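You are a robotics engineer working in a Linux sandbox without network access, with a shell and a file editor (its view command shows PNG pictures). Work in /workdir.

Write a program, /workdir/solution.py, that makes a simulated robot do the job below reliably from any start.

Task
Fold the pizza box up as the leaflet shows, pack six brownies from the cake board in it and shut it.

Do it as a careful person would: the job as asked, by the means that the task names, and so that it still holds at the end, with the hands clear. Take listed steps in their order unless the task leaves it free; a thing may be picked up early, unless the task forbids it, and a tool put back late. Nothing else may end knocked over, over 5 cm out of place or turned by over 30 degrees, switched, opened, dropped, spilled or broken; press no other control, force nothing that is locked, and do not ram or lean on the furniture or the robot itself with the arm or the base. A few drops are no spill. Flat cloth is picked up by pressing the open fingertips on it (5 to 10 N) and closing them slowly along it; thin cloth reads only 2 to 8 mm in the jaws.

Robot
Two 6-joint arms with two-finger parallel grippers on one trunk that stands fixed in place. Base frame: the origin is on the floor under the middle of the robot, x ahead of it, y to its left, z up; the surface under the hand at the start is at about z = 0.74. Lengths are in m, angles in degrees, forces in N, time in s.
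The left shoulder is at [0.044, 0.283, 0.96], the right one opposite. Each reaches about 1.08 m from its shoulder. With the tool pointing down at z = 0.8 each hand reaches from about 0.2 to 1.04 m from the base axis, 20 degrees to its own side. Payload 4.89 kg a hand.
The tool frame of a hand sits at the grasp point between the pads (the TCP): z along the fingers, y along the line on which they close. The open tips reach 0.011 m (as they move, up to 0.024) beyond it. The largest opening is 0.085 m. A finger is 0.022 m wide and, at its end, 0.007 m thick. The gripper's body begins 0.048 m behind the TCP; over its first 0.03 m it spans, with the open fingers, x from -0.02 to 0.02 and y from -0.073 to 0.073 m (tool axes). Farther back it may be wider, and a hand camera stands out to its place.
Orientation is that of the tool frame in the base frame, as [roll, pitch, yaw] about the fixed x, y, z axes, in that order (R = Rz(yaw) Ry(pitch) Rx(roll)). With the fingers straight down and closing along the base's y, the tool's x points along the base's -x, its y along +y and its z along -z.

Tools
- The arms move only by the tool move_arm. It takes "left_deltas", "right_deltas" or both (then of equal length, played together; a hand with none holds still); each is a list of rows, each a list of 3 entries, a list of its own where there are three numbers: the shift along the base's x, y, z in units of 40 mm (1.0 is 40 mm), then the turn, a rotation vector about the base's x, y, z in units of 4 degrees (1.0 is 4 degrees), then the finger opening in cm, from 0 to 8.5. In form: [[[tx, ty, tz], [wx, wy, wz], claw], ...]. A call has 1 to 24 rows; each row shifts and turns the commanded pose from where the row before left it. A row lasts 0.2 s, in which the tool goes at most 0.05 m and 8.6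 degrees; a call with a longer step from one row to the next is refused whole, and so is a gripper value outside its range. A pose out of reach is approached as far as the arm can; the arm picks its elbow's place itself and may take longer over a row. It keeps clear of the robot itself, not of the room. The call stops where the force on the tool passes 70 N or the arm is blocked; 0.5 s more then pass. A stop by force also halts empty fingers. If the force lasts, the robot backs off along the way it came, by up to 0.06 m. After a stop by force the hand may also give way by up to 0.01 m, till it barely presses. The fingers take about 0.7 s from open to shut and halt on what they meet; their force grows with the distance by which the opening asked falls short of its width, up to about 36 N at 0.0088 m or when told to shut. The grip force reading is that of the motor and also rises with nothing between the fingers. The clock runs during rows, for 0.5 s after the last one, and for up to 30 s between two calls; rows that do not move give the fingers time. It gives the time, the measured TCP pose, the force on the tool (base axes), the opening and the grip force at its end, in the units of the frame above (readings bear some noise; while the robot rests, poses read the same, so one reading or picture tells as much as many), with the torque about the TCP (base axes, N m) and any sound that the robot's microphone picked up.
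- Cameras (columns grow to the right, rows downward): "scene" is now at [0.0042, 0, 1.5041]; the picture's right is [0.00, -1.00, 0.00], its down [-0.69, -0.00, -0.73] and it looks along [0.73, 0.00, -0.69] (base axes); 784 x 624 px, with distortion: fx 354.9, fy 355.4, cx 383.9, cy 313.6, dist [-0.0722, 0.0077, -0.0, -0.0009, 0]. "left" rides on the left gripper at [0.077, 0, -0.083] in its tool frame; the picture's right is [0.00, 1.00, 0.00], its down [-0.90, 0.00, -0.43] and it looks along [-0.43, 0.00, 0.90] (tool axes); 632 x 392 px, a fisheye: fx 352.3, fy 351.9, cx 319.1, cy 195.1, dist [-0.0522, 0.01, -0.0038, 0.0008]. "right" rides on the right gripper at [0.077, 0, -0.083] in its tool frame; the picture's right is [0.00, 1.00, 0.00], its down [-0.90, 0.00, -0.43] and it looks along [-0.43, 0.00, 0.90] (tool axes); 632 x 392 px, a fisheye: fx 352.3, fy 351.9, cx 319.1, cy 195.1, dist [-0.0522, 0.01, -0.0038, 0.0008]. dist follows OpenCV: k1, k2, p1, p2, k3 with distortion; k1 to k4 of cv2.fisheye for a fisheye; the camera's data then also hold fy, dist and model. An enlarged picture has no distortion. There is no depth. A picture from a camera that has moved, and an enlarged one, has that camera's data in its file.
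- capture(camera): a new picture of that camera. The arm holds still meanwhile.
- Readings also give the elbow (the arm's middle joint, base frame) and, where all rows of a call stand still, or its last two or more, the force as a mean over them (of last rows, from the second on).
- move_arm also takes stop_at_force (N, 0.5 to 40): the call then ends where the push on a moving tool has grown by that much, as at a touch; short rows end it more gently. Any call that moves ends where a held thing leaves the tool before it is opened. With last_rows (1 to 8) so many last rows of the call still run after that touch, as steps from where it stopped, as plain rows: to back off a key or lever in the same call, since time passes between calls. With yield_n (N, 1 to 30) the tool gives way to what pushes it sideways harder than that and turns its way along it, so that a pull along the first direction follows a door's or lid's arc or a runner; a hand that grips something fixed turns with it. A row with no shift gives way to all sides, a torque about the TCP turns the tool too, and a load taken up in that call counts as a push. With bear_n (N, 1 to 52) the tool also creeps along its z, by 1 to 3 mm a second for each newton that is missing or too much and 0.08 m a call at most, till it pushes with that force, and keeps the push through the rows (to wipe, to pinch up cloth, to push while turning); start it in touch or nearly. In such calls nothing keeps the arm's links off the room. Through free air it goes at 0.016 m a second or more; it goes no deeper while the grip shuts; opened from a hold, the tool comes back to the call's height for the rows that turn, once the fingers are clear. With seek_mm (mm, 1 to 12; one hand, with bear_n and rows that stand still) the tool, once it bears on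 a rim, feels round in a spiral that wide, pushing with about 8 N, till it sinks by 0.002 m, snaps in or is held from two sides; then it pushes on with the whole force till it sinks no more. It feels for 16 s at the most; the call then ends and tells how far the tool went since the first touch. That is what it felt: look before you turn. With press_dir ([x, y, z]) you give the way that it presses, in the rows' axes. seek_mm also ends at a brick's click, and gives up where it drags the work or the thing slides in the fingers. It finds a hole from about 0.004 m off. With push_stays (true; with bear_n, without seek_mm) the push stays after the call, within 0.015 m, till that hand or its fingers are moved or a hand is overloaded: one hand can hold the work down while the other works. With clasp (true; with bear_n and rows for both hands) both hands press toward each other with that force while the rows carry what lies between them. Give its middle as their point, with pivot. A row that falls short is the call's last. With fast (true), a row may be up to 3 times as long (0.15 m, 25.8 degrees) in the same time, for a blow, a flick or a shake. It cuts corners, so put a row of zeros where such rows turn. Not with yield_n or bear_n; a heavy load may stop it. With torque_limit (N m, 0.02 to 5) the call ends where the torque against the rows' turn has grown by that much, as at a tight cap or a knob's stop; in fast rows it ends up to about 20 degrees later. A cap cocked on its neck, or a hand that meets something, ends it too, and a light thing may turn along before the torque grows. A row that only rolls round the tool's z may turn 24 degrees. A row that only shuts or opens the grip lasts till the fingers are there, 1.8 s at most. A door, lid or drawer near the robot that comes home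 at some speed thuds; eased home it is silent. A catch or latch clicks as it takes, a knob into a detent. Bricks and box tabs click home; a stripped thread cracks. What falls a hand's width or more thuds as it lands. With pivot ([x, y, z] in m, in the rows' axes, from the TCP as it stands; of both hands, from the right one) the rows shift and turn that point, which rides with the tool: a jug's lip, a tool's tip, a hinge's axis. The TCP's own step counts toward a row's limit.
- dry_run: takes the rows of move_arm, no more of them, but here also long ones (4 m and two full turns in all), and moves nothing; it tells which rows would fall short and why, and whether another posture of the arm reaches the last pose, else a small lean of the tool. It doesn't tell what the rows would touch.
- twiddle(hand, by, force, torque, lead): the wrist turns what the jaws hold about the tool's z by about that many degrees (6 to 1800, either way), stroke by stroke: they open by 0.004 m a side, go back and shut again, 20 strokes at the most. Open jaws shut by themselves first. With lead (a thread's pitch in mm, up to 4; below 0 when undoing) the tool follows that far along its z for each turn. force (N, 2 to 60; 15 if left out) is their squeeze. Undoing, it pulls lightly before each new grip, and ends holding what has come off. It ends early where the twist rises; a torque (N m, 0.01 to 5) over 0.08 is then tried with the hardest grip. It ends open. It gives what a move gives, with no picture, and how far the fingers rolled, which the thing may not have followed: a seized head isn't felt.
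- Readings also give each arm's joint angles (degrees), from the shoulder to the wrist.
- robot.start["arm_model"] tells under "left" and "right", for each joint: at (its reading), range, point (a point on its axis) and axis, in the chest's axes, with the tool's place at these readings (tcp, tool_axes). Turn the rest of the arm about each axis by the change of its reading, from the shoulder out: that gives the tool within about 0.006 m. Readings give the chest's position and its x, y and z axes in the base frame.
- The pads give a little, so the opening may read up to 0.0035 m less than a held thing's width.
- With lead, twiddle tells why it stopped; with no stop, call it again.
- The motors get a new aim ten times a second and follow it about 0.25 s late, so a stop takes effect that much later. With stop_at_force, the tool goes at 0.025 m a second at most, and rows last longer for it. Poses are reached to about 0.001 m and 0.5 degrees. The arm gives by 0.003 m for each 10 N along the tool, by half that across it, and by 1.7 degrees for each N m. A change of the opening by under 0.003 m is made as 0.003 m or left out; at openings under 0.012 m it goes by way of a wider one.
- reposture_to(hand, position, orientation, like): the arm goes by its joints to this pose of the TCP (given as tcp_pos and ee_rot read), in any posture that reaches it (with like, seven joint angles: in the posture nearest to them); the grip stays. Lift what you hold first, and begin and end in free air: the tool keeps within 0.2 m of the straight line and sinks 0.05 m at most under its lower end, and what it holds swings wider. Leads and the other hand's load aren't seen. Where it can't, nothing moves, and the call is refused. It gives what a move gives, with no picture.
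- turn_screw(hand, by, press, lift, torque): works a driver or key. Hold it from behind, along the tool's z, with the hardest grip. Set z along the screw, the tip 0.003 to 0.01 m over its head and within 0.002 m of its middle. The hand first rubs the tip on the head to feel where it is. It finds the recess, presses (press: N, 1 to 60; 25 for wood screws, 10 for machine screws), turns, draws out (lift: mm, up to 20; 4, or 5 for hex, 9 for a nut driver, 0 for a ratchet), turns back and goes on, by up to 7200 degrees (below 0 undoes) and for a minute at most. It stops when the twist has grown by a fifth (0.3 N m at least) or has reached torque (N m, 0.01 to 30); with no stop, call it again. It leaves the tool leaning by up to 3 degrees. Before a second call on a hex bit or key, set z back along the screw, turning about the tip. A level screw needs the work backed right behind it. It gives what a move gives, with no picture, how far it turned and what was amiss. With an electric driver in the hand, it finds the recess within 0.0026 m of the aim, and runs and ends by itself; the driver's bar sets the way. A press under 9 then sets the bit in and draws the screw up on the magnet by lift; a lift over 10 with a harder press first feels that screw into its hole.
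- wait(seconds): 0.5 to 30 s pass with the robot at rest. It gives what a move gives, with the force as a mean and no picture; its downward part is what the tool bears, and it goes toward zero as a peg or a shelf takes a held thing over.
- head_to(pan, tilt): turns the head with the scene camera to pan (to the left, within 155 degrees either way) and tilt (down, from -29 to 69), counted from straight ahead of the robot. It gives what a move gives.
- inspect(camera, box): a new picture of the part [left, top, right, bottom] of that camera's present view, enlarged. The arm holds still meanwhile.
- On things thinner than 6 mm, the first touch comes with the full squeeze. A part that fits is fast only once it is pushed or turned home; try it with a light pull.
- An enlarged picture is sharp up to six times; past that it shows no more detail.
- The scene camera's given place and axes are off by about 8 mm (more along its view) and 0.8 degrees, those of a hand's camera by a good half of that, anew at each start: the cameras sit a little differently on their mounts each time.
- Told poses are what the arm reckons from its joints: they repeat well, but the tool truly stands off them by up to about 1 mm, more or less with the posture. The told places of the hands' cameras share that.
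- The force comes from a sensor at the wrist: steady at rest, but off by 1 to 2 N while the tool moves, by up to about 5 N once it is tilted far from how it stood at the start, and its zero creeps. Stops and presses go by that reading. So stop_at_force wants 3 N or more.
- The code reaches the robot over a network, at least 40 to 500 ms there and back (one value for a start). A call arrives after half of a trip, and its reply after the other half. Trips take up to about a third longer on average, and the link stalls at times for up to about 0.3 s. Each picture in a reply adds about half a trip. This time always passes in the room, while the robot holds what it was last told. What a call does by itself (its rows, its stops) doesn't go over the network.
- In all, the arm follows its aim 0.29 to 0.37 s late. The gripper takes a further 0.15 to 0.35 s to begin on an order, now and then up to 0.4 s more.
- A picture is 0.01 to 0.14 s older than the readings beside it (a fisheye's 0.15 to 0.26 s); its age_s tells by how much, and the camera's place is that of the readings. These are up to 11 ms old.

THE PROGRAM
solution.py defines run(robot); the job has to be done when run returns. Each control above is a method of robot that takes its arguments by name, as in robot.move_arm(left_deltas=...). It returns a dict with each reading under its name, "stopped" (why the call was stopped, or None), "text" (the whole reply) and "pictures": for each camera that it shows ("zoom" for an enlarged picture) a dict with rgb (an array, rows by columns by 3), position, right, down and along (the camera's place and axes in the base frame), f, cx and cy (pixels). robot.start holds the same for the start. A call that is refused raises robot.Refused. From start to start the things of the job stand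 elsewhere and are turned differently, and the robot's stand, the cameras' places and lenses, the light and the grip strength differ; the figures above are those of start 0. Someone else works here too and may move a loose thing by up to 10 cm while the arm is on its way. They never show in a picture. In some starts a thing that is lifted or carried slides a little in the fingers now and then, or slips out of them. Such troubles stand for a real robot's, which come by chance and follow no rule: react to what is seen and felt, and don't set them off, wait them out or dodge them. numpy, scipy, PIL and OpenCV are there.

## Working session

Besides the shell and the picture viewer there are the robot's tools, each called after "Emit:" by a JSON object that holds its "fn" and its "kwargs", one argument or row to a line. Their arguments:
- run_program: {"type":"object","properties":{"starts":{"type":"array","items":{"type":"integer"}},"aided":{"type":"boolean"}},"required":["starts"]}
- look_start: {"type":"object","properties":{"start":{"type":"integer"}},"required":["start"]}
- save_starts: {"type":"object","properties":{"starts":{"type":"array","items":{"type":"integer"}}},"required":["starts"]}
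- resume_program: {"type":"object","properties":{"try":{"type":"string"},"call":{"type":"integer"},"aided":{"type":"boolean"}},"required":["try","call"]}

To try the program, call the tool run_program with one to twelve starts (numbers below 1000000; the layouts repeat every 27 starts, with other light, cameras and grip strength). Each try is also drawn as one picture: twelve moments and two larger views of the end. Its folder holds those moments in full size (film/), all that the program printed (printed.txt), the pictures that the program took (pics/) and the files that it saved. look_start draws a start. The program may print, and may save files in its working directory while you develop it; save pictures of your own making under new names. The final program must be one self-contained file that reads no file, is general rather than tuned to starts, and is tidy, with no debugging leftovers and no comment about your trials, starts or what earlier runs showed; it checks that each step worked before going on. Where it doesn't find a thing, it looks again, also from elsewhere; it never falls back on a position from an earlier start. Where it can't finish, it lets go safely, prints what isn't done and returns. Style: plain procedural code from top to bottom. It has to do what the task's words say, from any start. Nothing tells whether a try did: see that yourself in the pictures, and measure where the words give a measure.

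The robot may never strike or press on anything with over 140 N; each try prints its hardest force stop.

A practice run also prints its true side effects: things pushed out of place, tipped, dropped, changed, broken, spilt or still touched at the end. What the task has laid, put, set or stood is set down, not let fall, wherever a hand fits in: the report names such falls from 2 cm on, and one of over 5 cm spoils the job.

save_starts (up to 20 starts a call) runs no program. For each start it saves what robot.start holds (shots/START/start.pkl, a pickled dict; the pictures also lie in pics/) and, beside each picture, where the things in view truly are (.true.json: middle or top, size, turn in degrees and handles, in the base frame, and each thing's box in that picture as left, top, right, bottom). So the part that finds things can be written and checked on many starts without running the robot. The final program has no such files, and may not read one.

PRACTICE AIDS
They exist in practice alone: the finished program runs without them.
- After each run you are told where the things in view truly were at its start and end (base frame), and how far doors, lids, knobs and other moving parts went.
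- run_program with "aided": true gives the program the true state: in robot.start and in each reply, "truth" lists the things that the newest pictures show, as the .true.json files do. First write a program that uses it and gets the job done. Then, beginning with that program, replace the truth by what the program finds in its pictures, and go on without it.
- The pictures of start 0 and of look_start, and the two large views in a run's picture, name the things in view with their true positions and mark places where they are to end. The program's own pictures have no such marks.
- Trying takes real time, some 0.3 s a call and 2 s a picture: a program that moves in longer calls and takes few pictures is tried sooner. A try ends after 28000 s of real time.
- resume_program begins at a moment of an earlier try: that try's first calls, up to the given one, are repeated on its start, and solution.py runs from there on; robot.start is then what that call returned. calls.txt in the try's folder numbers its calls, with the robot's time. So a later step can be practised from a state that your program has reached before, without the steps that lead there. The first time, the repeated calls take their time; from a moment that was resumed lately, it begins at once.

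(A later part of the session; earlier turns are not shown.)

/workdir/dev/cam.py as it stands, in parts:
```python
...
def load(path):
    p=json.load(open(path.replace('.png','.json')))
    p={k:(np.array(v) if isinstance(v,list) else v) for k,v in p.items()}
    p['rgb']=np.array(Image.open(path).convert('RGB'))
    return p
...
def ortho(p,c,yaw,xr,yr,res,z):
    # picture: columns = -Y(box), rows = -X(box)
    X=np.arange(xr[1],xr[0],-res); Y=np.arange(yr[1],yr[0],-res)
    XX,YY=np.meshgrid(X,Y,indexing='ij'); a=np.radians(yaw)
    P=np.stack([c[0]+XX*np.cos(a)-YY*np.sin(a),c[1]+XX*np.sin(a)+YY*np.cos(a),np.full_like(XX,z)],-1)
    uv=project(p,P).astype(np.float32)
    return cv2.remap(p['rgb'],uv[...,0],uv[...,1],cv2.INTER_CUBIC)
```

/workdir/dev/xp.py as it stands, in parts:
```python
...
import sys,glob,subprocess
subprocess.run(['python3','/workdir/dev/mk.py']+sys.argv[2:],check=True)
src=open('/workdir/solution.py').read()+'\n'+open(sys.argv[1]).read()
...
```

```bash
cd /workdir && cat runs/051_start1/log.txt runs/051_start15/log.txt | cut -c1-200
```

```text
[0.794, -0.274, 0.76] 4.2 3 0
    49.2/0.0 41.2/1.7 up 41.2/1.6 41.2/1.4 [ 0.  0. 18.] Fz0.1 41.2/1.1
    48.8/0.1 42.4/1.2 up 42.4/0.9 42.4/0.2 [ 0.  1. 18.] Fz-0.1 42.4/1.1
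    49.2/0.1 40.8/2.0 up 40.8/1.3 40.8/1.8 [ 0.  0. 17.] Fz-0.8 40.8/1.0!>40.8/2.4
    48.8/0.1 42.0/0.9 up 42.0/1.0 42.0/0.4 [ 0.  0. 18.] Fz-0.6 42.0/1.2
    49.2/0.1 42.4/1.3 up 42.4/0.4 42.4/1.0 [ 0.  0. 18.] Fz-0.6 42.4/0.9
[0.716, -0.261, 0.76] 4.1 3 14
    49.2/0.1 40.8/1.6 up 40.8/1.9 40.8/1.8 [ 0.  0. 18.] Fz-1.3 40.8/1.8
    49.6/0.1 41.2/2.0 up 41.2/1.0 41.2/1.6 [ 0.  0. 18.] Fz-0.9 41.2/1.2
    49.2/0.2 41.6/1.7 up 41.6/1.2 41.6/0.6 [ 0.  0. 17.] Fz-1.2 41.6/1.4
    49.2/0.1 40.8/1.6 up 40.8/1.4 40.8/1.7 [ 0.  1. 17.] Fz-1.0 40.8/1.7
    48.8/0.0 41.2/1.6 up 41.2/1.1 41.2/1.2 [ 0.  1. 18.] Fz-1.3 41.2/1.3
[0.637, -0.247, 0.76] 4.0 3 0
    49.2/0.1 40.8/1.6 up 40.8/1.6 40.8/1.7 [ 0.  0. 18.] Fz-0.2 40.8/1.4!>40.8/2.3
    49.6/0.1 39.6/3.0 up 39.6/2.9 39.6/2.2 [-1.  0. 17.] Fz-0.1 39.6/2.4
    49.6/0.0 40.0/2.1 up 40.0/2.1 40.0/2.1 [ 0.  0. 18.] Fz-0.8 40.0/1.9
    48.8/0.0 40.8/1.4 up 40.8/1.7 40.8/1.5 [-1.  0. 18.] Fz-0.8 40.8/2.1
    49.6/0.0 40.8/0.9!>40.4/0.4 up 40.4/0.9 40.4/1.3 [ 0. -1. 18.] Fz-0.3 40.4/1.0
[0.807, -0.197, 0.76] 4.2 3 14
    49.2/0.1 40.8/1.7 up 40.8/1.3 40.8/1.8 [ 0.  0. 18.] Fz-1.2 40.8/1.7
    48.8/0.1 42.0/0.8 up 42.0/1.1 42.0/1.2 [ 0.  0. 18.] Fz-0.4 42.0/1.2
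    49.2/0.1 42.4/0.9 up 42.4/0.9 42.4/0.9 [ 0.  0. 18.] Fz-1.2 42.4/1.5
    49.2/0.2 40.8/1.8 up 40.8/1.3 40.8/1.9 [ 0.  0. 17.] Fz-0.7 40.8/1.6
    49.6/0.0 41.2/1.2 up 41.2/1.2 41.2/0.8 [ 0.  0. 18.] Fz-1.6 41.2/2.0
[0.729, -0.184, 0.76] 4.1 7 0
    49.2/0.0 41.6/1.4 up 41.6/1.1 41.6/1.1 [ 0.  1. 17.] Fz-0.1 41.6/1.4
    49.6/0.1 40.8/1.9 up 40.8/1.7 40.8/2.3 [ 1.  0. 17.] Fz-0.6 40.8/1.7
    49.6/0.0 41.2/1.7 up 41.2/0.8 41.2/1.5 [ 0.  0. 17.] Fz-0.3 41.2/1.6
    49.2/0.1 40.0/1.7 up 40.0/2.4 40.0/2.2 [ 0.  0. 18.] Fz-0.8 40.0/2.1
    49.2/0.0 41.6/1.0 up 41.6/0.8 41.6/1.0 [ 0.  0. 18.] Fz0.3 41.6/0.7!>41.6/1.3
[0.65, -0.17, 0.76] 4.1 3 0
    49.2/0.1 40.8/2.1 up 40.8/1.3 40.8/1.6 [ 0.  0. 18.] Fz0.0 40.8/1.9
    48.8/0.0 41.2/1.6 up 41.2/1.2 41.2/1.4 [ 0. -1. 17.] Fz-0.3 41.2/1.4
    49.2/0.2 41.6/1.6 up 41.6/0.8 41.6/0.8 [ 0. -1. 18.] Fz0.1 41.6/1.6
    49.6/0.1 41.6/1.6!>41.2/0.8 up 41.2/0.7 41.2/0.6 [ 0. -1. 19.] Fz-0.5 41.2/1.5
    49.2/0.0 40.4/2.0 up 40.4/1.9 40.4/1.6 [ 0. -1. 17.] Fz-1.7 40.4/1.6
[0.663, -0.136, 0.76] 4.2 3 0
    49.2/0.0 42.5/1.2!>42.0/1.4 up 42.0/1.1 42.0/1.4 [ 0.  1. 17.] Fz0.0 42.0/0.9
    49.2/0.0 42.5/0.9 up 42.5/1.1 42.5/1.4 [ 0.  1. 18.] Fz0.2 42.5/1.3
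    49.2/0.1 41.3/1.6 up 41.3/1.9 41.3/1.7 [ 0.  1. 18.] Fz-0.2 40.8/1.8
    48.7/0.1 42.5/0.8 up 42.0/1.4 42.0/0.7 [ 0.  1. 18.] Fz-0.2 42.5/1.4
    49.2/0.1 42.5/0.9 up 42.5/1.0 42.5/1.2 [ 0.  1. 18.] Fz-0.3 42.5/1.1
[0.743, -0.132, 0.76] 4.1 3 14
    49.2/0.0 40.8/1.9 up 40.8/2.0 40.8/1.7 [ 0.  0. 18.] Fz-0.2 40.8/2.4
    48.7/0.1 41.3/1.4 up 41.3/1.4 41.3/1.3 [ 0. -1. 18.] Fz0.1 41.3/2.5
    49.2/0.0 41.5/1.5 up 41.5/1.3 41.5/1.3 [ 0.  0. 18.] Fz0.0 41.5/1.5
    49.7/0.0 40.3/2.3 up 40.3/2.2 40.3/1.9 [ 0.  0. 17.] Fz-0.3 40.3/2.3
    49.2/0.1 40.1/2.3 up 40.1/2.2 40.1/2.3 [ 0.  0. 18.] Fz-0.2 40.1/2.1
[0.823, -0.129, 0.76] 4.0 3 0
    48.7/0.0 40.3/2.1 up 40.3/1.6 40.3/1.3 [ 0. -1. 17.] Fz-1.0 40.3/2.3
    49.2/0.0 39.6/3.0 up 39.1/2.8 39.1/3.0 [ 0.  0. 17.] Fz-0.5 39.1/3.0
    49.2/0.1 41.5/0.1!>39.1/0.1 up 40.1/0.8 40.1/0.4 [ 0. -1. 18.] Fz-0.6 40.1/0.7
    48.7/0.0 40.3/1.4 up 40.3/0.5 40.3/1.0 [ 0.  0. 17.] Fz-0.7 40.3/0.3
    49.2/0.0 40.8/1.6 up 40.3/0.6 40.8/0.9 [ 0.  0. 18.] Fz-0.5 40.3/0.9
[0.66, -0.058, 0.76] 4.2 3 14
    49.7/0.1 40.8/2.3 up 40.8/1.6 40.8/1.9 [ 0.  1. 18.] Fz-0.5 40.8/2.3
    49.7/0.1 41.3/1.6 up 41.3/1.6 41.3/1.9 [ 0.  0. 18.] Fz-0.1 41.3/1.7
    48.7/0.0 42.5/1.1 up 42.5/1.0 42.5/0.7 [ 0.  1. 18.] Fz-0.2 42.5/0.4
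    49.2/0.1 42.7/0.1!>42.7/2.5 up 42.5/0.9 42.5/1.4 [ 0.  1. 17.] Fz0.1 42.5/0.5
    49.7/0.1 42.7/0.6 up 42.7/0.8 42.7/0.6 [ 0.  1. 17.] Fz-0.2 42.5/0.6
[0.74, -0.054, 0.76] 4.1 7 0
    49.7/0.1 41.3/1.1 up 41.3/1.7 41.3/1.5 [ 0. -1. 18.] Fz-0.4 41.3/1.2
    48.7/0.2 41.3/0.9 up 41.3/1.3 41.3/1.4 [ 0.  0. 18.] Fz-0.2 41.3/1.2
    49.2/0.0 40.8/1.7 up 40.3/2.3 40.3/1.7 [ 0. -1. 17.] Fz0.5 40.3/2.0
    49.7/0.0 41.3/1.7 up 41.3/1.9 41.3/1.5 [ 0. -1. 17.] Fz-0.6 41.3/1.9
    48.7/0.0 41.3/0.7 up 41.3/0.8 41.3/1.6 [ 0. -1. 18.] Fz-0.1 41.3/1.5
[0.82, -0.051, 0.76] 4.1 3 0
    49.2/0.1 39.6/3.6 up 39.6/3.0 39.6/2.7 [ 0.  0. 17.] Fz-0.4 39.6/3.0
    49.7/0.1 40.3/2.0 up 40.3/2.0 40.3/2.5 [ 0. -1. 18.] Fz-0.4 40.3/2.2
    49.2/0.0 40.1/2.5 up 40.1/3.1 40.1/2.9 [ 0.  0. 18.] Fz-0.5 40.1/2.6
    48.7/0.1 41.3/0.8 up 41.3/1.7 41.3/1.4 [ 0.  0. 18.] Fz-0.8 41.3/1.8
    49.2/0.1 41.5/1.4 up 41.5/1.0 41.5/0.7 [ 0.  0. 18.] Fz-0.5 41.5/1.7
```

```bash
cd /workdir
cat dev/sheet.py; ls runs/051_start15/pics | head -20; python3 dev/sheet.py 051_start15 right 0:4 500
```

```text
import sys,glob
from PIL import Image,ImageDraw
run=sorted(glob.glob('/workdir/runs/*'))[-1] if sys.argv[1]=='last' else glob.glob('/workdir/runs/'+sys.argv[1]+'*')[0]
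pat=sys.argv[2] if len(sys.argv)>2 else 'zoom'
fs=[f for f in sorted(glob.glob(run+'/pics/*.png')) if any(x in f.split('/')[-1] for x in pat.split(','))]
if len(sys.argv)>3: fs=eval('fs['+sys.argv[3]+']')
w=int(sys.argv[4]) if len(sys.argv)>4 else 392
n=min(len(fs),max(1,1568//w)); h=int(w*0.8)
M=Image.new('RGB',(n*w,((len(fs)+n-1)//n)*h))
for i,f in enumerate(fs):
    m=Image.open(f).convert('RGB'); m.thumbnail((w,h)); ImageDraw.Draw(m).text((3,3),f.split('/')[-1][:-4],fill=(255,0,0)); M.paste(m,((i%n)*w,(i//n)*h))
M.save('/workdir/o.jpg',quality=88); print(run,len(fs))
000_left.json
000_left.png
000_right.json
000_right.png
000_scene.json
000_scene.png
010_right.json
010_right.png
052_right.json
052_right.png
094_right.json
094_right.png
136_right.json
136_right.png
176_right.json
176_right.png
213_right.json
213_right.png
/workdir/runs/051_start15 4
```

View /workdir/o.jpg

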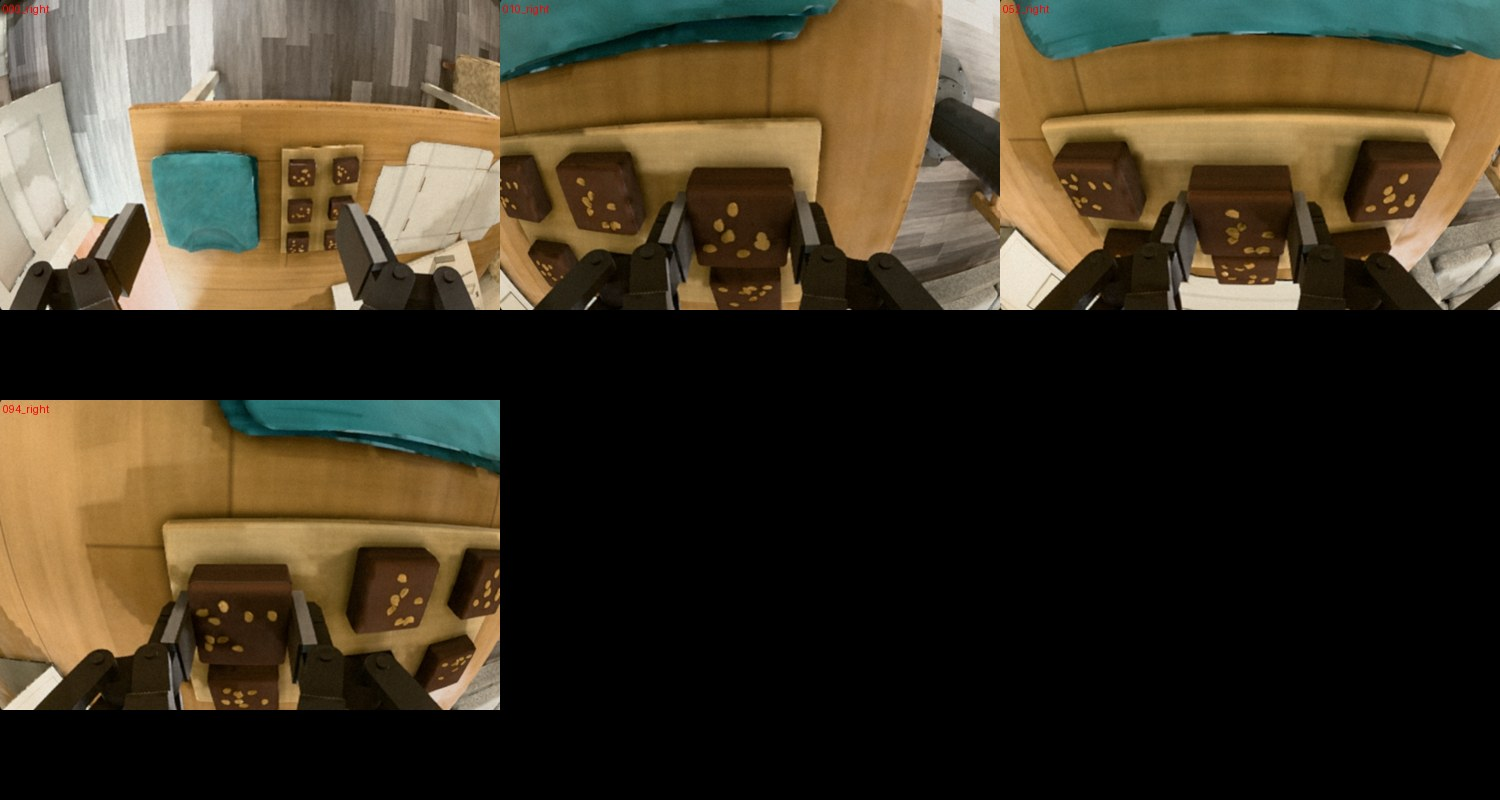

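```bash
cd /workdir && f(){ sed -E 's/ +/ /g; s/\[ /[/g; s/ \]/]/g' | cut -c1-${W:-165}; }; awk '$1=="m" && $2>=118 && $2<=176 || $1=="LOOK" && $2>=118 && $2<=176' runs/049_start15/log.txt | f
```

```text
 m 118 fold_side:669/arc l[151.6 35.3 44.8] F[0.5 -0.3 -0.2] w0.0 lfe=-34 ls=83 rs=2 box(0.3 0.9 -0.4)
 m 119 fold_side:671 l[171.6 34.4 45.] F[0.1 -0.4 -0.2] w0.0 lfe=-34 ls=83 rs=2 box(0.3 0.9 -0.4)
 m 120 fold_side:668/seat l[164.9 34.3 28.1] F[0.6 -0.3 -0.2] w0.0 lfe=-34 ls=83 rs=2 box(0.3 0.9 -0.4)
 m 121 fold_side:668/seat l[165.3 34.8 24.1] F[0.2 0.2 0.2] w0.0 STOP stopped in row 6 (left hand): the force on the tool changed lfe=-34 ls=83 rs=2 box(0.3 0.9 -0.4
 m 122 fold_side:668/seat l[164.9 34.7 24.1] F[1.6 0.5 2.] w0.0 lfe=-34 ls=83 rs=2 box(0.3 0.9 -0.4)
 m 123 fold_side:668/seat l[159.8 35.1 23.9] F[0.6 0.1 0.6] w0.0 STOP stopped in row 7 (left hand): the force on the tool changed lfe=-34 ls=83 rs=2 box(0.3 0.9 -0.4
 m 124 fold_side:668/seat l[159.3 35. 24.5] F[19.1 -0.7 -0.2] w0.0 lfe=-34 ls=83 rs=2 box(0.3 0.9 -0.4)
 m 125 fold_side:669/arc l[153.8 36.9 44.3] F[11.8 2.5 -2.1] w0.0 lfe=-34 ls=83 rs=25 box(-0.8 1.8 0.6)
 m 126 fold_side:671 l[168.6 33.1 45.1] F[0.4 0.5 -0.2] w0.0 OFF4 lfe=-34 ls=83 rs=3 box(-0.8 1.8 0.6)
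 m 127 fold_side:674/seat l[161.7 33.3 29.] F[0.7 -0.4 0.1] w0.0 OFF4 lfe=-34 ls=83 rs=2 box(-0.8 1.8 0.6)
 m 128 fold_side:674/seat l[161.5 32.8 24.] F[0.8 0.1 0.1] w0.0 STOP stopped in row 6 (left hand): the force on the tool changed lfe=-34 ls=83 rs=2 box(-0.8 1.8 0.6)
 m 129 fold_side:674/seat l[164.7 35.1 24.1] F[-0.5 -0.9 1.8] w0.0 lfe=-34 ls=83 rs=2 box(0.2 1.9 0.6)
 m 130 fold_side:674/seat l[158.7 35.5 24.] F[0.2 0.1 0.5] w0.0 STOP stopped in row 7 (left hand): the force on the tool changed lfe=-34 ls=83 rs=2 box(0.2 1.9 0.6)
 m 131 fold_side:674/seat l[158.3 35.5 24.2] F[12.2 -1.2 -0.4] w0.0 lfe=-34 ls=83 rs=2 box(0.2 1.9 0.6)
 m 132 fold_side:675/arc l[134.8 36.9 66.] F[8.6 2.1 5.5] w0.0 OFF4 lfe=-34 ls=83 rs=56 box(-0.8 2.8 1.6)
 m 133 fold_side:681 l[105.8 35.4 65.3] F[3.6 -0.6 -1.5] w0.0 lfe=-34 ls=83 box(-0.8 2.8 1.6)
 m 134 fold_side:682 l[70.1 34.7 49.] F[8.4 -0.8 10.2] w0.0 OFF5 lfe=-34 ls=83 rbe=-21 rfe=-21 rs=146 box(-0.8 2.8 1.6)
 m 135 fold_side:684 l[66.7 34.7 43.1] F[6. -0.4 12.5] w0.0 OFF7 lfe=-34 ls=83 rbe=-53 rfe=-53 rs=156 box(-0.8 2.8 1.6)
 m 136 fold_side:685 l[126. 35.7 60.7] F[0.5 -0.4 -0.2] w0.0 lfe=-34 ls=83 rbe=-31 rfe=-31 rs=82 box(-0.8 2.8 1.6)
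 m 137 fold_side:686/rise l[126.6 35.1 138.6] F[0.6 -0.2 0.1] w0.0 r[-9.8 -49.7 115.8] F[-0.9 -0.8 0.2] w0.0 OFF24 lfe=-33 ls=83 rbe=-31 rfe=-30 rs=82 box(-4.7 0.6 0
 m 138 fold_side:686/rise r[-9.8 -49.8 138.8] F[-0.3 -1.1 -0.1] w0.0 lfe=-33 ls=83 rbe=-31 rfe=-30 rs=82 box(-7.7 -0.5 -0.4)
 m 139 fold_ear:700/pin_inner_wall r[-20.3 -180.3 89.5] F[-0.2 -1.1 1.] w0.0 lfe=-33 rbe=-30 rfe=-29 rs=82 box(-19.6 -2.1 -4.4)
 LOOK 140 fold_ear:700/pin_inner_wall ok box(-1.1 0.6 -0.2) sd 0.5 0.4 0.1 | true lfe=-33 rbe=-30 rfe=-29 rs=82
 m 141 fold_ear:700/pin_inner_wall r[-19.6 -180.1 89.1] F[0.4 -1.5 0.3] w0.0 lfe=-33 rbe=-30 rfe=-29 rs=82 box(-5.0 -0.9 -1.2)
 LOOK 142 fold_ear:700/pin_inner_wall ok box(-0.2 -0.2 0.1) sd 0.3 0.4 0.2 | true lfe=-33 rbe=-30 rfe=-29 rs=82
 m 143 fold_ear:700/pin_inner_wall r[-20.6 -180.2 89.2] F[0.3 -1.4 0.7] w0.0 lfe=-33 rbe=-29 rfe=-29 rs=82 box(-3.2 -0.6 -0.9)
 LOOK 144 fold_ear:700/pin_inner_wall ok box(0.4 0.0 -0.6) sd 0.3 0.4 0.2 | true lfe=-33 rbe=-29 rfe=-29 rs=82
 m 145 fold_ear:700/pin_inner_wall r[-19.7 -180. 89.6] F[-0.2 -1.1 0.5] w0.0 lfe=-33 rbe=-29 rfe=-29 rs=82 box(-3.6 -0.6 -1.6)
 LOOK 146 fold_ear:700/pin_inner_wall ok box(-0.3 0.1 -0.4) sd 0.3 0.4 0.2 | true lfe=-33 rbe=-29 rfe=-29 rs=82
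 m 147 fold_ear:700/pin_inner_wall r[-19.7 -179.6 89.8] F[0.1 -0.9 0.3] w0.0 lfe=-33 rbe=-29 rfe=-28 rs=82 box(-3.2 -0.5 -1.4)
 m 148 clear_hands:1122/park l[150.2 60.6 200.1] F[0.4 -0.1 -0.3] w0.0 r[-20.3 -179.7 200.] F[-0. -1.6 -0.1] w0.0 lfe=-33 rbe=-28 rfe=-28 rs=82 box(-7.1 -1.2 -3.4)
 m 149 clear_hands:1122/park l[-180. 313. 310.9] F[0.7 -0.1 -0.4] w0.0 r[13.9 -719.2 309.7] F[-0.2 -0.1 -0.5] w0.0 lbe=-31 ls=82 l=4 box(-8.7 -3.5 -4.4)
 m 150 fold_ear:700/pin_inner_wall r[-19.6 -179.3 91.1] F[-0.2 -1.3 0.6] w0.0 lfe=-33 ls=82 rfe=-27 rs=81 box(-7.0 -7.3 -4.4)
 LOOK 151 fold_ear:700/pin_inner_wall ok box(0.7 -0.5 -0.1) sd 0.3 0.4 0.2 | true lfe=-33 ls=82 rfe=-27 rs=81
 m 152 fold_ear:700/pin_inner_wall r[-19.3 -179.8 90.8] F[0.6 -1.3 0.2] w0.0 lfe=-33 ls=82 rfe=-27 rs=81 box(1.6 -0.2 -0.1)
 LOOK 153 fold_ear:700/pin_inner_wall ok box(0.3 0.4 0.3) sd 0.3 0.5 0.2 | true lfe=-33 ls=82 rfe=-27 rs=81
 m 154 fold_ear:700/pin_inner_wall r[-19. -180.3 91.] F[0.2 -1.5 0.7] w0.0 lfe=-33 ls=82 rfe=-27 rs=81 box(1.6 -0.3 0.3)
 m 155 fold_ear:700/pin_inner_wall r[-19.1 -180. 40.5] F[0. -1.2 0.6] w0.0 lfe=-33 ls=82 rfe=-27 rs=81 box(2.5 -0.0 0.3)
 m 156 fold_ear:700/pin_inner_wall r[-19. -180.1 28.] F[0.6 -0.8 1.3] w0.0 STOP stopped in row 9 (right hand): the force on the tool changed lfe=-33 ls=82 rfe=-26 rs
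 m 157 fold_ear:700/pin_inner_wall r[-19. -180.2 27.6] F[-1.4 -1.6 9.6] w0.0 lfe=-33 ls=82 rfe=-26 rs=81 box(3.5 0.2 0.3)
 LOOK 158 fold_ear:700/pin_inner_wall ok box(0.2 0.6 0.3) sd 0.3 0.6 0.1 | true lfe=-33 ls=82 rfe=-26 rs=81
 m 159 fold_ear:711 l[-108.7 128.2 138.7] F[0.6 -0.3 0.1] w55.2 lbe=-31 lfe=-33 ls=82 rfe=-26 box(0.2 0.6 0.3)
 m 160 fold_ear:712 l[-97.6 132.9 53.2] F[-4. 10.6 9.] w58.8 OFF7 lbe=-18 lfe=-33 ls=82 box(5.9 -5.1 -0.7)
 m 161 fold_ear:713/jaws l[-95.3 127.3 50.1] F[3.2 -3.3 2.9] w2.4 fw=-3 lbe=10 lfe=-33 ls=81 box(1.2 -3.3 0.3 tilt1)
 m 163 fold_ear:715 l[-86.4 36.2 52.] F[3.6 -6.5 4.8] w2.4 OFF4 lbe=158 lfe=-33 ls=82 rfe=-26 box(-0.3 -1.6 0.3)
 m 164 fold_ear:717 l[-58.1 85.6 55.6] F[1.8 -4.9 4.] w2.4 bw=2 lbe=85 lfe=-33 ls=83 box(-1.5 -0.9 1.3)
 m 165 fold_ear:718/jaws l[-58.7 86.5 53.9] F[0.5 -0.5 0.] w19.9 lbe=82 lfe=-33 ls=82 box(-1.5 -0.9 1.3)
 m 166 fold_ear:719 l[-70.9 86.2 143.4] F[0.8 -0.1 0.] w19.9 lbe=82 lfe=-33 ls=82 rfe=-26 box(-1.5 -0.9 1.3)
 LOOK 167 fold_ear:702/look ok box(-0.2 0.4 0.5) sd 0.3 0.7 0.1 | true lbe=82 lfe=-33 ls=82 rfe=-26
 m 168 fold_ear:711 l[132.4 125. 133.6] F[0.7 -0.4 -0.6] w54.7 lfe=-33 rbe=-31 rfe=-26 rs=81 box(-0.2 0.4 0.5)
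 m 169 fold_ear:712 l[122.5 123.9 52.] F[-2.4 -6.1 11.7] w54.7 OFF8 lfe=-33 rbe=-31 rs=81 box(-0.2 0.4 0.5)
 m 170 fold_ear:713/jaws l[121.1 123.5 50.1] F[-2.1 -7.1 9.2] w2.4 lfe=-33 rbe=-25 rs=82 box(0.8 0.7 0.5)
 m 171 fold_ear:715 l[41.1 82.6 50.6] F[0.3 -0.7 -1.4] w0.0 STOP stopped in row 21 (left hand): the force on the tool passed lfe=-75 l=4 rbe=-14 rlw=3 box(27.6 -70.9
 m 172 clear_hands:1122/park l[40.9 83.2 201.4] F[0.9 0. -1.] w0.0 r[-4.6 -195.9 200.7] F[0.3 -0.4 0.] w0.0 lbe=81 lfe=-69 ls=82 l=4 rbe=-14 box(33.4 -69.4 11.5)
 m 173 clear_hands:1122/park l[-196.2 310.7 312.5] F[0.8 -0.5 -0.2] w0.0 r[66.6 -705.2 311.2] F[-0.1 0.5 -0.1] w0.0 lbe=81 l=3 rlw=4 box(36.6 -69.6 13.5)
 m 174 fold_ear:700/pin_inner_wall r[-21.9 -178.1 91.3] F[-0.2 -1.4 0.9] w0.0 lbe=81 lfe=-67 ls=82 rfe=-24 rs=80 box(39.5 -68.8 14.5)
 LOOK 175 fold_ear:700/pin_inner_wall NOMATCH box(39.5 -68.8 14.5) sd 1.5 18.5 3.0 | true lbe=81 lfe=-67 ls=82 rfe=-24 rs=80
 LOOK 176 fold_ear:700/pin_inner_wall ok box(-0.2 -5.1 -0.1) sd 0.3 0.4 0.2 | true lbe=81 lfe=-67 ls=82 rfe=-24 rs=80
```

```bash
cd /workdir && f(){ sed -E 's/ +/ /g; s/\[ /[/g; s/ \]/]/g' | cut -c1-${W:-165}; }; awk '$1=="m" && $2>=44 && $2<=68' runs/049_start15/log.txt | f; echo;  awk '$1=="m" && $2>=80 && $2<=92' runs/049_start15/log.txt | f
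```

```text
 m 44 fold_side:668/seat l[-165.8 35. 22.2] F[-0.4 0.1 0.3] w0.0 box(1.8 0.5 -0.5)
 m 45 fold_side:668/seat l[-165.3 34.9 23.] F[-0.1 0.1 -0.1] w0.0 box(1.8 0.5 -0.5)
 m 46 fold_side:668/seat l[-157.6 34.9 22.7] F[-1.4 0.1 0.2] w0.0 STOP stopped in row 10 (left hand): the force on the tool changed box(2.8 0.6 -0.5)
 m 47 fold_side:668/seat l[-157.2 34.8 22.9] F[-15.6 2. 2.4] w0.0 box(2.8 0.6 -0.5)
 m 48 fold_side:669/arc l[-148.3 34.9 44.7] F[-0. 0.2 -0.6] w0.0 box(2.8 0.6 -0.5)
 m 49 fold_side:671 l[-171.6 35.2 44.8] F[0.3 -0.4 -0.1] w0.0 box(2.8 0.6 -0.5)
 m 50 fold_side:668/seat l[-164.5 34.6 28.1] F[0.3 0.1 0.2] w0.0 box(2.8 0.6 -0.5)
 m 51 fold_side:668/seat l[-164.7 35.3 23.4] F[0.4 -0.2 0.2] w0.0 box(2.8 0.6 -0.5)
 m 52 fold_side:668/seat l[-164.7 35.3 23.4] F[0.3 -0.2 -0.1] w0.0 box(2.8 0.6 -0.5)
 m 53 fold_side:668/seat l[-157.9 35. 23.3] F[-1.4 0.3 0.4] w0.0 STOP stopped in row 10 (left hand): the force on the tool changed box(2.8 0.6 -0.5)
 m 54 fold_side:668/seat l[-157.5 35. 23.4] F[-16.6 2.4 4.8] w0.0 box(2.8 0.6 -0.5)
 m 55 fold_side:669/arc l[-135.6 35.2 45.] F[0.2 0.1 -0.1] w0.0 box(3.8 0.6 -0.5)
 m 56 fold_side:671 l[-171.5 34.7 44.8] F[0.5 -0.1 0.5] w0.0 box(3.8 0.6 -0.5)
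 m 57 fold_side:674/seat l[-164.8 35.3 28.] F[0.5 0. 0.1] w0.0 box(3.8 0.6 -0.5)
 m 58 fold_side:674/seat l[-164.8 34.6 22.8] F[0.2 0.3 0.] w0.0 box(3.8 0.6 -0.5)
 m 59 fold_side:674/seat l[-164.4 34.7 23.7] F[0.5 0.3 0.3] w0.0 box(3.8 0.6 -0.5)
 m 60 fold_side:674/seat l[-157.7 35.2 23.3] F[-1.3 0.2 -0.8] w0.0 STOP stopped in row 10 (left hand): the force on the tool changed box(3.8 0.6 -0.5)
 m 61 fold_side:674/seat l[-157.5 35.2 23.6] F[-7.8 0. 2.1] w0.0 box(3.8 0.6 -0.5)
 m 62 fold_side:675/arc l[-131.4 34.8 61.9] F[0. 0. -0.2] w0.0 box(3.8 0.6 -0.5)
 m 63 fold_side:681 l[-106.3 34.6 67.6] F[0.1 0.1 0.1] w0.0 box(3.8 0.6 -0.5)
 m 64 fold_side:682 l[-67.2 34.9 44.7] F[-0.1 0.2 0.] w0.0 box(3.8 0.6 -0.5)
 m 65 fold_side:684 l[-64.5 35.1 37.3] F[-0. 0.1 0.] w0.0 box(3.8 0.6 -0.5)
 m 66 fold_side:685 l[-127.6 35.4 61.6] F[0.5 0.2 -0.4] w0.0 box(3.8 0.6 -0.5)
 m 67 fold_side:686/rise l[-126. 35.3 139.8] F[0.3 -0.1 -0.4] w0.0 r[11.4 -52.3 115.7] F[-0.3 -1.5 0.] w0.0 OFF24 box(2.8 0.6 -1.5)
 m 68 fold_side:686/rise r[11.5 -52.4 139.7] F[0.1 -1. -0.2] w0.0 box(1.8 0.5 -1.5)

 m 80 fold_side:668/seat l[-165.6 33.6 23.5] F[0.6 -0.2 -0.1] w0.0 box(-0.7 0.3 -0.3)
 m 81 fold_side:668/seat l[-165.1 34.4 24.8] F[0.1 0. -0.2] w0.0 box(-0.7 0.3 -0.3)
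 m 82 fold_side:668/seat l[-160.2 34.5 24.3] F[-0.8 -0.2 -0.4] w0.0 STOP stopped in row 8 (left hand): the force on the tool changed box(-0.7 0.3 -0.3)
 m 83 fold_side:668/seat l[-158.5 34.6 23.9] F[-12.2 2. 1.6] w0.0 box(1.3 0.3 -0.3)
 m 84 fold_side:669/arc l[-153.8 35.1 44.5] F[-8.6 1.7 -0.1] w0.0 ls=23 box(1.3 0.3 -0.3)
 m 85 fold_side:671 l[-168.5 34.3 45.7] F[0.4 0.3 -0.4] w0.0 OFF4 ls=6 box(1.3 0.3 -0.3)
 m 86 fold_side:674/seat l[-161.4 34.3 29.6] F[0.4 0. 0.] w0.0 OFF4 ls=6 box(1.3 0.3 -0.3)
 m 87 fold_side:674/seat l[-161.3 33.7 24.8] F[0.1 0.2 0.] w0.0 OFF4 ls=6 box(1.3 0.3 -0.3)
 m 88 fold_side:674/seat l[-165.6 35.6 23.2] F[0.9 -0.3 -0.1] w0.0 ls=6 box(2.3 0.4 -0.3)
 m 89 fold_side:674/seat l[-161.4 35.5 23.4] F[-1.2 -0.1 0.5] w0.0 STOP stopped in row 7 (left hand): the force on the tool changed ls=6 box(2.3 0.4 -0.3)
 m 90 fold_side:674/seat l[-161.1 35.5 23.5] F[-11.7 1.8 3.8] w0.0 ls=6 box(2.3 0.4 -0.3)
 m 91 fold_side:675/arc l[-136.7 35.5 64.6] F[-11.1 -0.1 9.5] w0.0 ls=54 box(2.3 0.4 -0.3)
 m 92 fold_side:681 l[-105.6 35.4 66.3] F[-2.2 0.6 -1.4] w0.0 box(2.3 0.4 -0.3)
```

```bash
cd /workdir && f(){ sed -E 's/ +/ /g; s/\[ /[/g; s/ \]/]/g' | cut -c1-${W:-165}; }; for d in runs/049_start{1,2,3,5,8,10,11}; do echo $d; grep -E "fold_ear:712" $d/log.txt | W=130 f; done; python3 dev/sheet.py 049_start15 zoom 14:22 392; ls runs/049_start15/pics | grep zoom.png | sed -n 10,26p | tr '\n' ' '
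```

```text
runs/049_start1
 m 144 fold_ear:712 l[-125.8 125.4 41.6] F[0.3 0.5 -0.7] w54.8 OFF4 lbe=-33 lfe=-33 ls=83 box(-0.6 -0.5 0.2)
 m 153 fold_ear:712 l[122.8 125.1 43.3] F[0.8 -0.4 -0.4] w54.8 lfe=-33 rbe=-33 rs=83 box(-1.3 0.4 0.1)
 m 162 fold_ear:712 l[-121.9 -124.7 42.5] F[0.7 0.5 0.3] w54.8 lbe=82 lfe=-32 ls=82 rfe=-33 rs=82 box(-1.1 0.2 -0.4)
 m 171 fold_ear:712 l[119.1 -125.4 44.7] F[-0. -0.4 0.] w54.8 lfe=82 ls=82 rbe=82 rfe=-33 rs=83 box(-0.1 0.6 0.1)
runs/049_start2
 m 116 fold_ear:712 l[-122.7 125.7 43.4] F[0. 0.3 0.8] w55.7 lbe=-34 lfe=-34 ls=83 box(-0.6 0.2 0.2)
 m 125 fold_ear:712 l[121.3 125.7 43.3] F[-0. -0.4 0.2] w54.7 lfe=-34 rbe=-29 rs=82 box(-0.6 0.1 0.1)
 m 134 fold_ear:712 l[-124.3 -124.9 41.9] F[0. 0.1 0.3] w54.7 lfe=-34 ls=82 rfe=-28 rs=82 box(-1.0 0.3 -0.0)
 m 143 fold_ear:712 l[115.5 -124.2 43.7] F[0. 0. 0.3] w54.7 OFF4 lfe=83 ls=82 rfe=-28 rs=82 box(-0.2 0.4 -0.3)
runs/049_start3
 m 113 fold_ear:712 l[-125.3 124.8 41.1] F[-0.1 0.4 0.] w55.2 OFF4 lbe=-34 lfe=-34 ls=84 box(-0.3 1.2 0.4)
 m 122 fold_ear:712 l[121.5 124.7 43.1] F[0.2 -0.2 0.5] w54.9 lfe=-34 rbe=-35 rs=84 box(-0.4 1.3 0.1)
 m 131 fold_ear:712 l[-122.6 -126. 42.9] F[0.4 -0. -0.1] w54.9 lfe=-34 ls=82 rfe=-34 rs=82 box(0.3 1.9 0.3)
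 m 140 fold_ear:712 l[118.4 -126.5 45.1] F[-0.2 -0.4 0.4] w54.9 lfe=82 ls=81 rfe=-34 rs=84 box(0.4 1.1 0.2)
runs/049_start5
 m 167 fold_ear:712 l[-122.1 126.1 43.1] F[-0.1 -0.2 0.] w55.1 lbe=-32 lfe=-32 ls=82 box(-0.8 -0.6 0.5)
 m 176 fold_ear:712 l[123.2 126.1 42.6] F[0.4 -0.2 0.5] w54.8 lfe=-32 rbe=-34 rs=83 box(-0.2 -0.6 0.2)
 m 185 fold_ear:712 l[-121.8 -124.3 42.] F[0.7 -0.3 0.5] w54.8 lbe=82 lfe=-32 ls=82 rfe=-34 box(-0.6 -0.7 -0.4)
 m 194 fold_ear:712 l[118.7 -124.8 43.9] F[0.8 -0.7 0.3] w54.8 lfe=82 ls=82 rfe=-34 rs=83 box(0.1 -0.2 -0.4)
runs/049_start8
 m 104 fold_ear:712 l[-125.4 126. 41.6] F[0.3 -0.6 0.2] w55.2 OFF4 lbe=-33 lfe=-33 ls=83 box(0.1 1.6 -0.0)
 m 113 fold_ear:712 l[120.6 126.1 41.5] F[-0.4 -0.1 0.7] w54.7 lfe=-32 rbe=-34 rs=84 box(-0.0 1.5 0.1)
 m 122 fold_ear:712 l[-122.5 -125. 43.6] F[-0. -0.3 -0.2] w54.7 lfe=-32 ls=82 rfe=-34 rs=82 box(-0.6 2.0 -0.4)
 m 131 fold_ear:712 l[117.6 -124.9 46.] F[-0.3 0. 0.3] w54.7 lfe=82 ls=82 rfe=-33 rs=84 box(0.6 1.3 -0.2)
runs/049_start10
 m 129 fold_ear:712 l[-122. 125.9 44.1] F[0.3 -0.2 0.] w54.9 lbe=-27 lfe=-26 ls=81 box(0.3 -0.8 -0.4)
 m 138 fold_ear:712 l[123.7 125.8 43.7] F[-0.2 -0.3 0.4] w54.9 lfe=-26 rbe=-34 rs=83 box(0.6 -1.5 0.2)
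 m 147 fold_ear:712 l[-121.9 -124.3 42.1] F[0.1 0.1 -0.3] w54.9 lbe=82 lfe=-26 ls=80 rfe=-33 box(-0.3 -1.2 0.3)
 m 156 fold_ear:712 l[117.4 -124.9 45.] F[0.3 -0.4 0.] w54.9 lfe=82 ls=81 rfe=-33 rs=82 box(0.9 -1.1 0.5)
runs/049_start11
 m 100 fold_ear:712 l[-125.1 125.6 41.9] F[0. 0.6 0.1] w54.8 lbe=-32 lfe=-32 ls=82 box(-0.2 -0.6 0.2)
 m 109 fold_ear:712 l[123.3 125.4 43.5] F[-0.2 -0.6 0.5] w54.8 lfe=-32 rbe=-35 rs=83 box(0.1 -0.4 -0.0)
 m 118 fold_ear:712 l[-122.3 -125.3 43.2] F[0.1 0.5 0.3] w54.8 lbe=82 lfe=-32 ls=82 rfe=-34 rs=82 box(-0.5 -0.2 0.1)
 m 127 fold_ear:712 l[118.9 -124.8 45.3] F[-0.3 -0.2 0.4] w54.8 lfe=82 ls=82 rbe=82 rfe=-34 rs=82 box(0.5 -1.0 -0.2)
/workdir/runs/049_start15 8
097_zoom.png 124_zoom.png 130_zoom.png 171_zoom.png 173_zoom.png 175_zoom.png 178_zoom.png 183_zoom.png 185_zoom.png 191_zoom.png 201_zoom.png 210_zoom.png 211_zoom.png 214_zoom.png 216_zoom.png 221_zoom.png 231_zoom.png 
```

View /workdir/o.jpg

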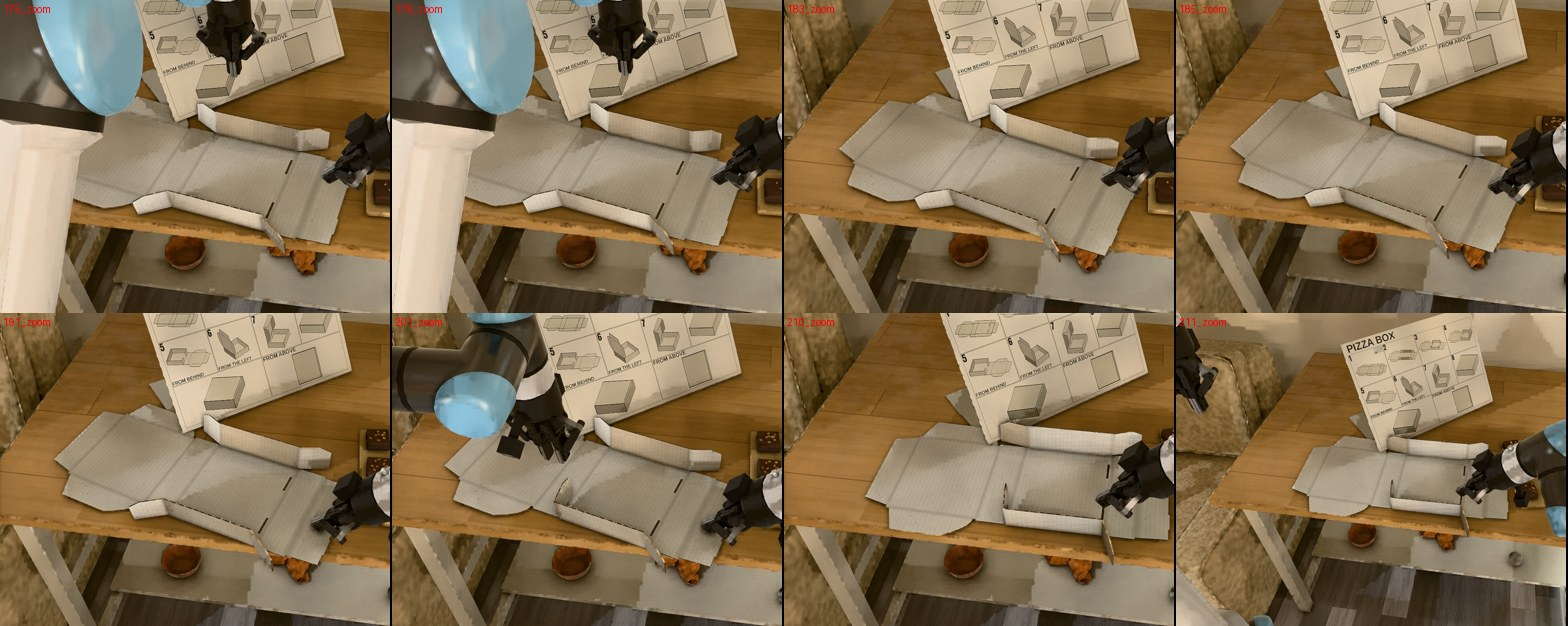

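```bash
cd /workdir && f(){ sed -E 's/ +/ /g; s/\[ /[/g; s/ \]/]/g' | cut -c1-${W:-165}; }; grep -E "^STEP [2-8] " runs/049_start15/log.txt | W=120 f; awk '($1=="m"||$1=="LOOK") && $2>=95 && $2<=104' runs/049_start15/log.txt | awk '{print $1,$2,$3,$(NF-2),$(NF-1),$NF}'; cat dev/cam.py | head -30; python3 - <<'E'
import json,glob
t=json.load(open(glob.glob('/workdir/shots/15/pics/*scene*.true.json')[0]))
print(type(t), [x['name'] for x in (t if isinstance(t,list) else t['things']) if 'pizza' not in x['name']])
E
```

```text
STEP 2 place_blank () call 27 t38 (0.699 0.207 1.0) box(-0.0 -0.2 -0.0) rlw=3
STEP 3 fold_side (-1,) call 97 t168 (0.699 0.212 -1.7) box(1.3 -0.7 -1.3) lbe=-34 lfe=-34 ls=83
STEP 4 fold_side (1,) call 138 t239 (0.700 0.211 -2.6) box(-7.7 -0.5 -0.4) lfe=-33 ls=83 rbe=-31 rfe=-30 rs=82
STEP 5 fold_ear (-1, 1) call 166 t285 (0.664 0.202 -15.3) box(-1.5 -0.9 1.3) lbe=82 lfe=-33 ls=82 rfe=-26
STEP 6 fold_ear (1, 1) call 193 t338 (0.697 0.127 3.0) box(1.0 0.9 0.0) bw=2 lfe=-65 rbe=83 rs=81
STEP 7 fold_ear (-1, -1) call 203 t360 (0.697 0.135 3.6) box(-0.5 -4.5 -0.6) lbe=81 lfe=83 ls=82 rfe=-24
STEP 8 fold_ear (1, -1) call 212 t381 (0.697 0.130 3.6) box(0.1 3.1 0.4) lfe=83 ls=82 rfe=80 rs=82
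m 95 fold_side:685 box(2.3 0.4 -0.3)
m 96 fold_side:686/rise box(1.3 -0.7 -1.3)
m 97 fold_side:686/rise box(1.3 -0.7 -1.3)
m 98 fold_side:661/hover box(1.3 -0.7 -1.3)
LOOK 99 fold_side:661/hover true lfe=-34 ls=83
m 100 fold_side:661/hover box(0.3 -0.3 -0.4)
m 101 fold_side:663/pin box(0.3 -0.3 -0.4)
m 102 fold_side:663/pin box(0.3 -0.3 -0.4)
m 103 fold_side:663/pin box(0.3 -0.3 -0.4)
LOOK 104 fold_side:663/pin true lfe=-34 ls=83
import numpy as np, cv2, json
from PIL import Image
def load(path):
    p=json.load(open(path.replace('.png','.json')))
    p={k:(np.array(v) if isinstance(v,list) else v) for k,v in p.items()}
    p['rgb']=np.array(Image.open(path).convert('RGB'))
    return p
def project(p,P):
    P=np.asarray(P,float); d=P-p['position']
    x,y,z=d@p['right'],d@p['down'],d@p['along']
    fy=p.get('fy',p['f'])
    m=p.get('model')
    if m=='fisheye':
        r=np.hypot(x,y)+1e-12; t=np.arctan2(r,z); k=p['dist']; t2=t*t
        td=t*(1+t2*(k[0]+t2*(k[1]+t2*(k[2]+t2*k[3]))))
        a,b=x/r*td,y/r*td
    else:
        z=np.maximum(z,1e-3); a,b=x/z,y/z
        if m=='radial':
            k1,k2,p1,p2,k3=p['dist']; r2=a*a+b*b; g=1+r2*(k1+r2*(k2+r2*k3))
            a,b=a*g+2*p1*a*b+p2*(r2+2*a*a), b*g+p1*(r2+2*b*b)+2*p2*a*b
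    return np.stack([p['f']*a+p['cx'],fy*b+p['cy']],-1)
def ortho(p,c,yaw,xr,yr,res,z):
    # picture: columns = -Y(box), rows = -X(box)
    X=np.arange(xr[1],xr[0],-res); Y=np.arange(yr[1],yr[0],-res)
    XX,YY=np.meshgrid(X,Y,indexing='ij'); a=np.radians(yaw)
    P=np.stack([c[0]+XX*np.cos(a)-YY*np.sin(a),c[1]+XX*np.sin(a)+YY*np.cos(a),np.full_like(XX,z)],-1)
    uv=project(p,P).astype(np.float32)
    return cv2.remap(p['rgb'],uv[...,0],uv[...,1],cv2.INTER_CUBIC)
<class 'dict'> ['brownie', 'brownie', 'brownie', 'brownie', 'brownie', 'brownie', 'folded teal t-shirt']
```

```bash
cd /workdir && cat > dev/lay.py <<'E'
import sys,glob,json; sys.path.insert(0,'/workdir/dev')
from cam import *
tiles=[]
for s in map(int,sys.argv[1:]):
    p=load(glob.glob('/workdir/shots/%d/pics/*scene.png'%s)[0])
    im=ortho(p,(0,0),0,(0.45,1.15),(-0.45,0.75),0.003,0.74).copy()
    for x in (0.6,0.7,0.9,1.0):
        r=int((1.15-x)/0.003); im[r,::4]=(255,0,0)
    for y in (0,0.2,0.4):
        c=int((0.75-y)/0.003); im[::4,c]=(0,0,255)
    cv2.putText(im,str(s),(3,16),0,0.6,(255,255,0),2); tiles.append(im)
while len(tiles)%4: tiles.append(tiles[0]*0)
Image.fromarray(np.vstack([np.hstack(tiles[i:i+4]) for i in range(0,len(tiles),4)])).save('/workdir/o.jpg',quality=88)
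E
python3 dev/lay.py $(seq 0 26)
```

```text
(no output)
```

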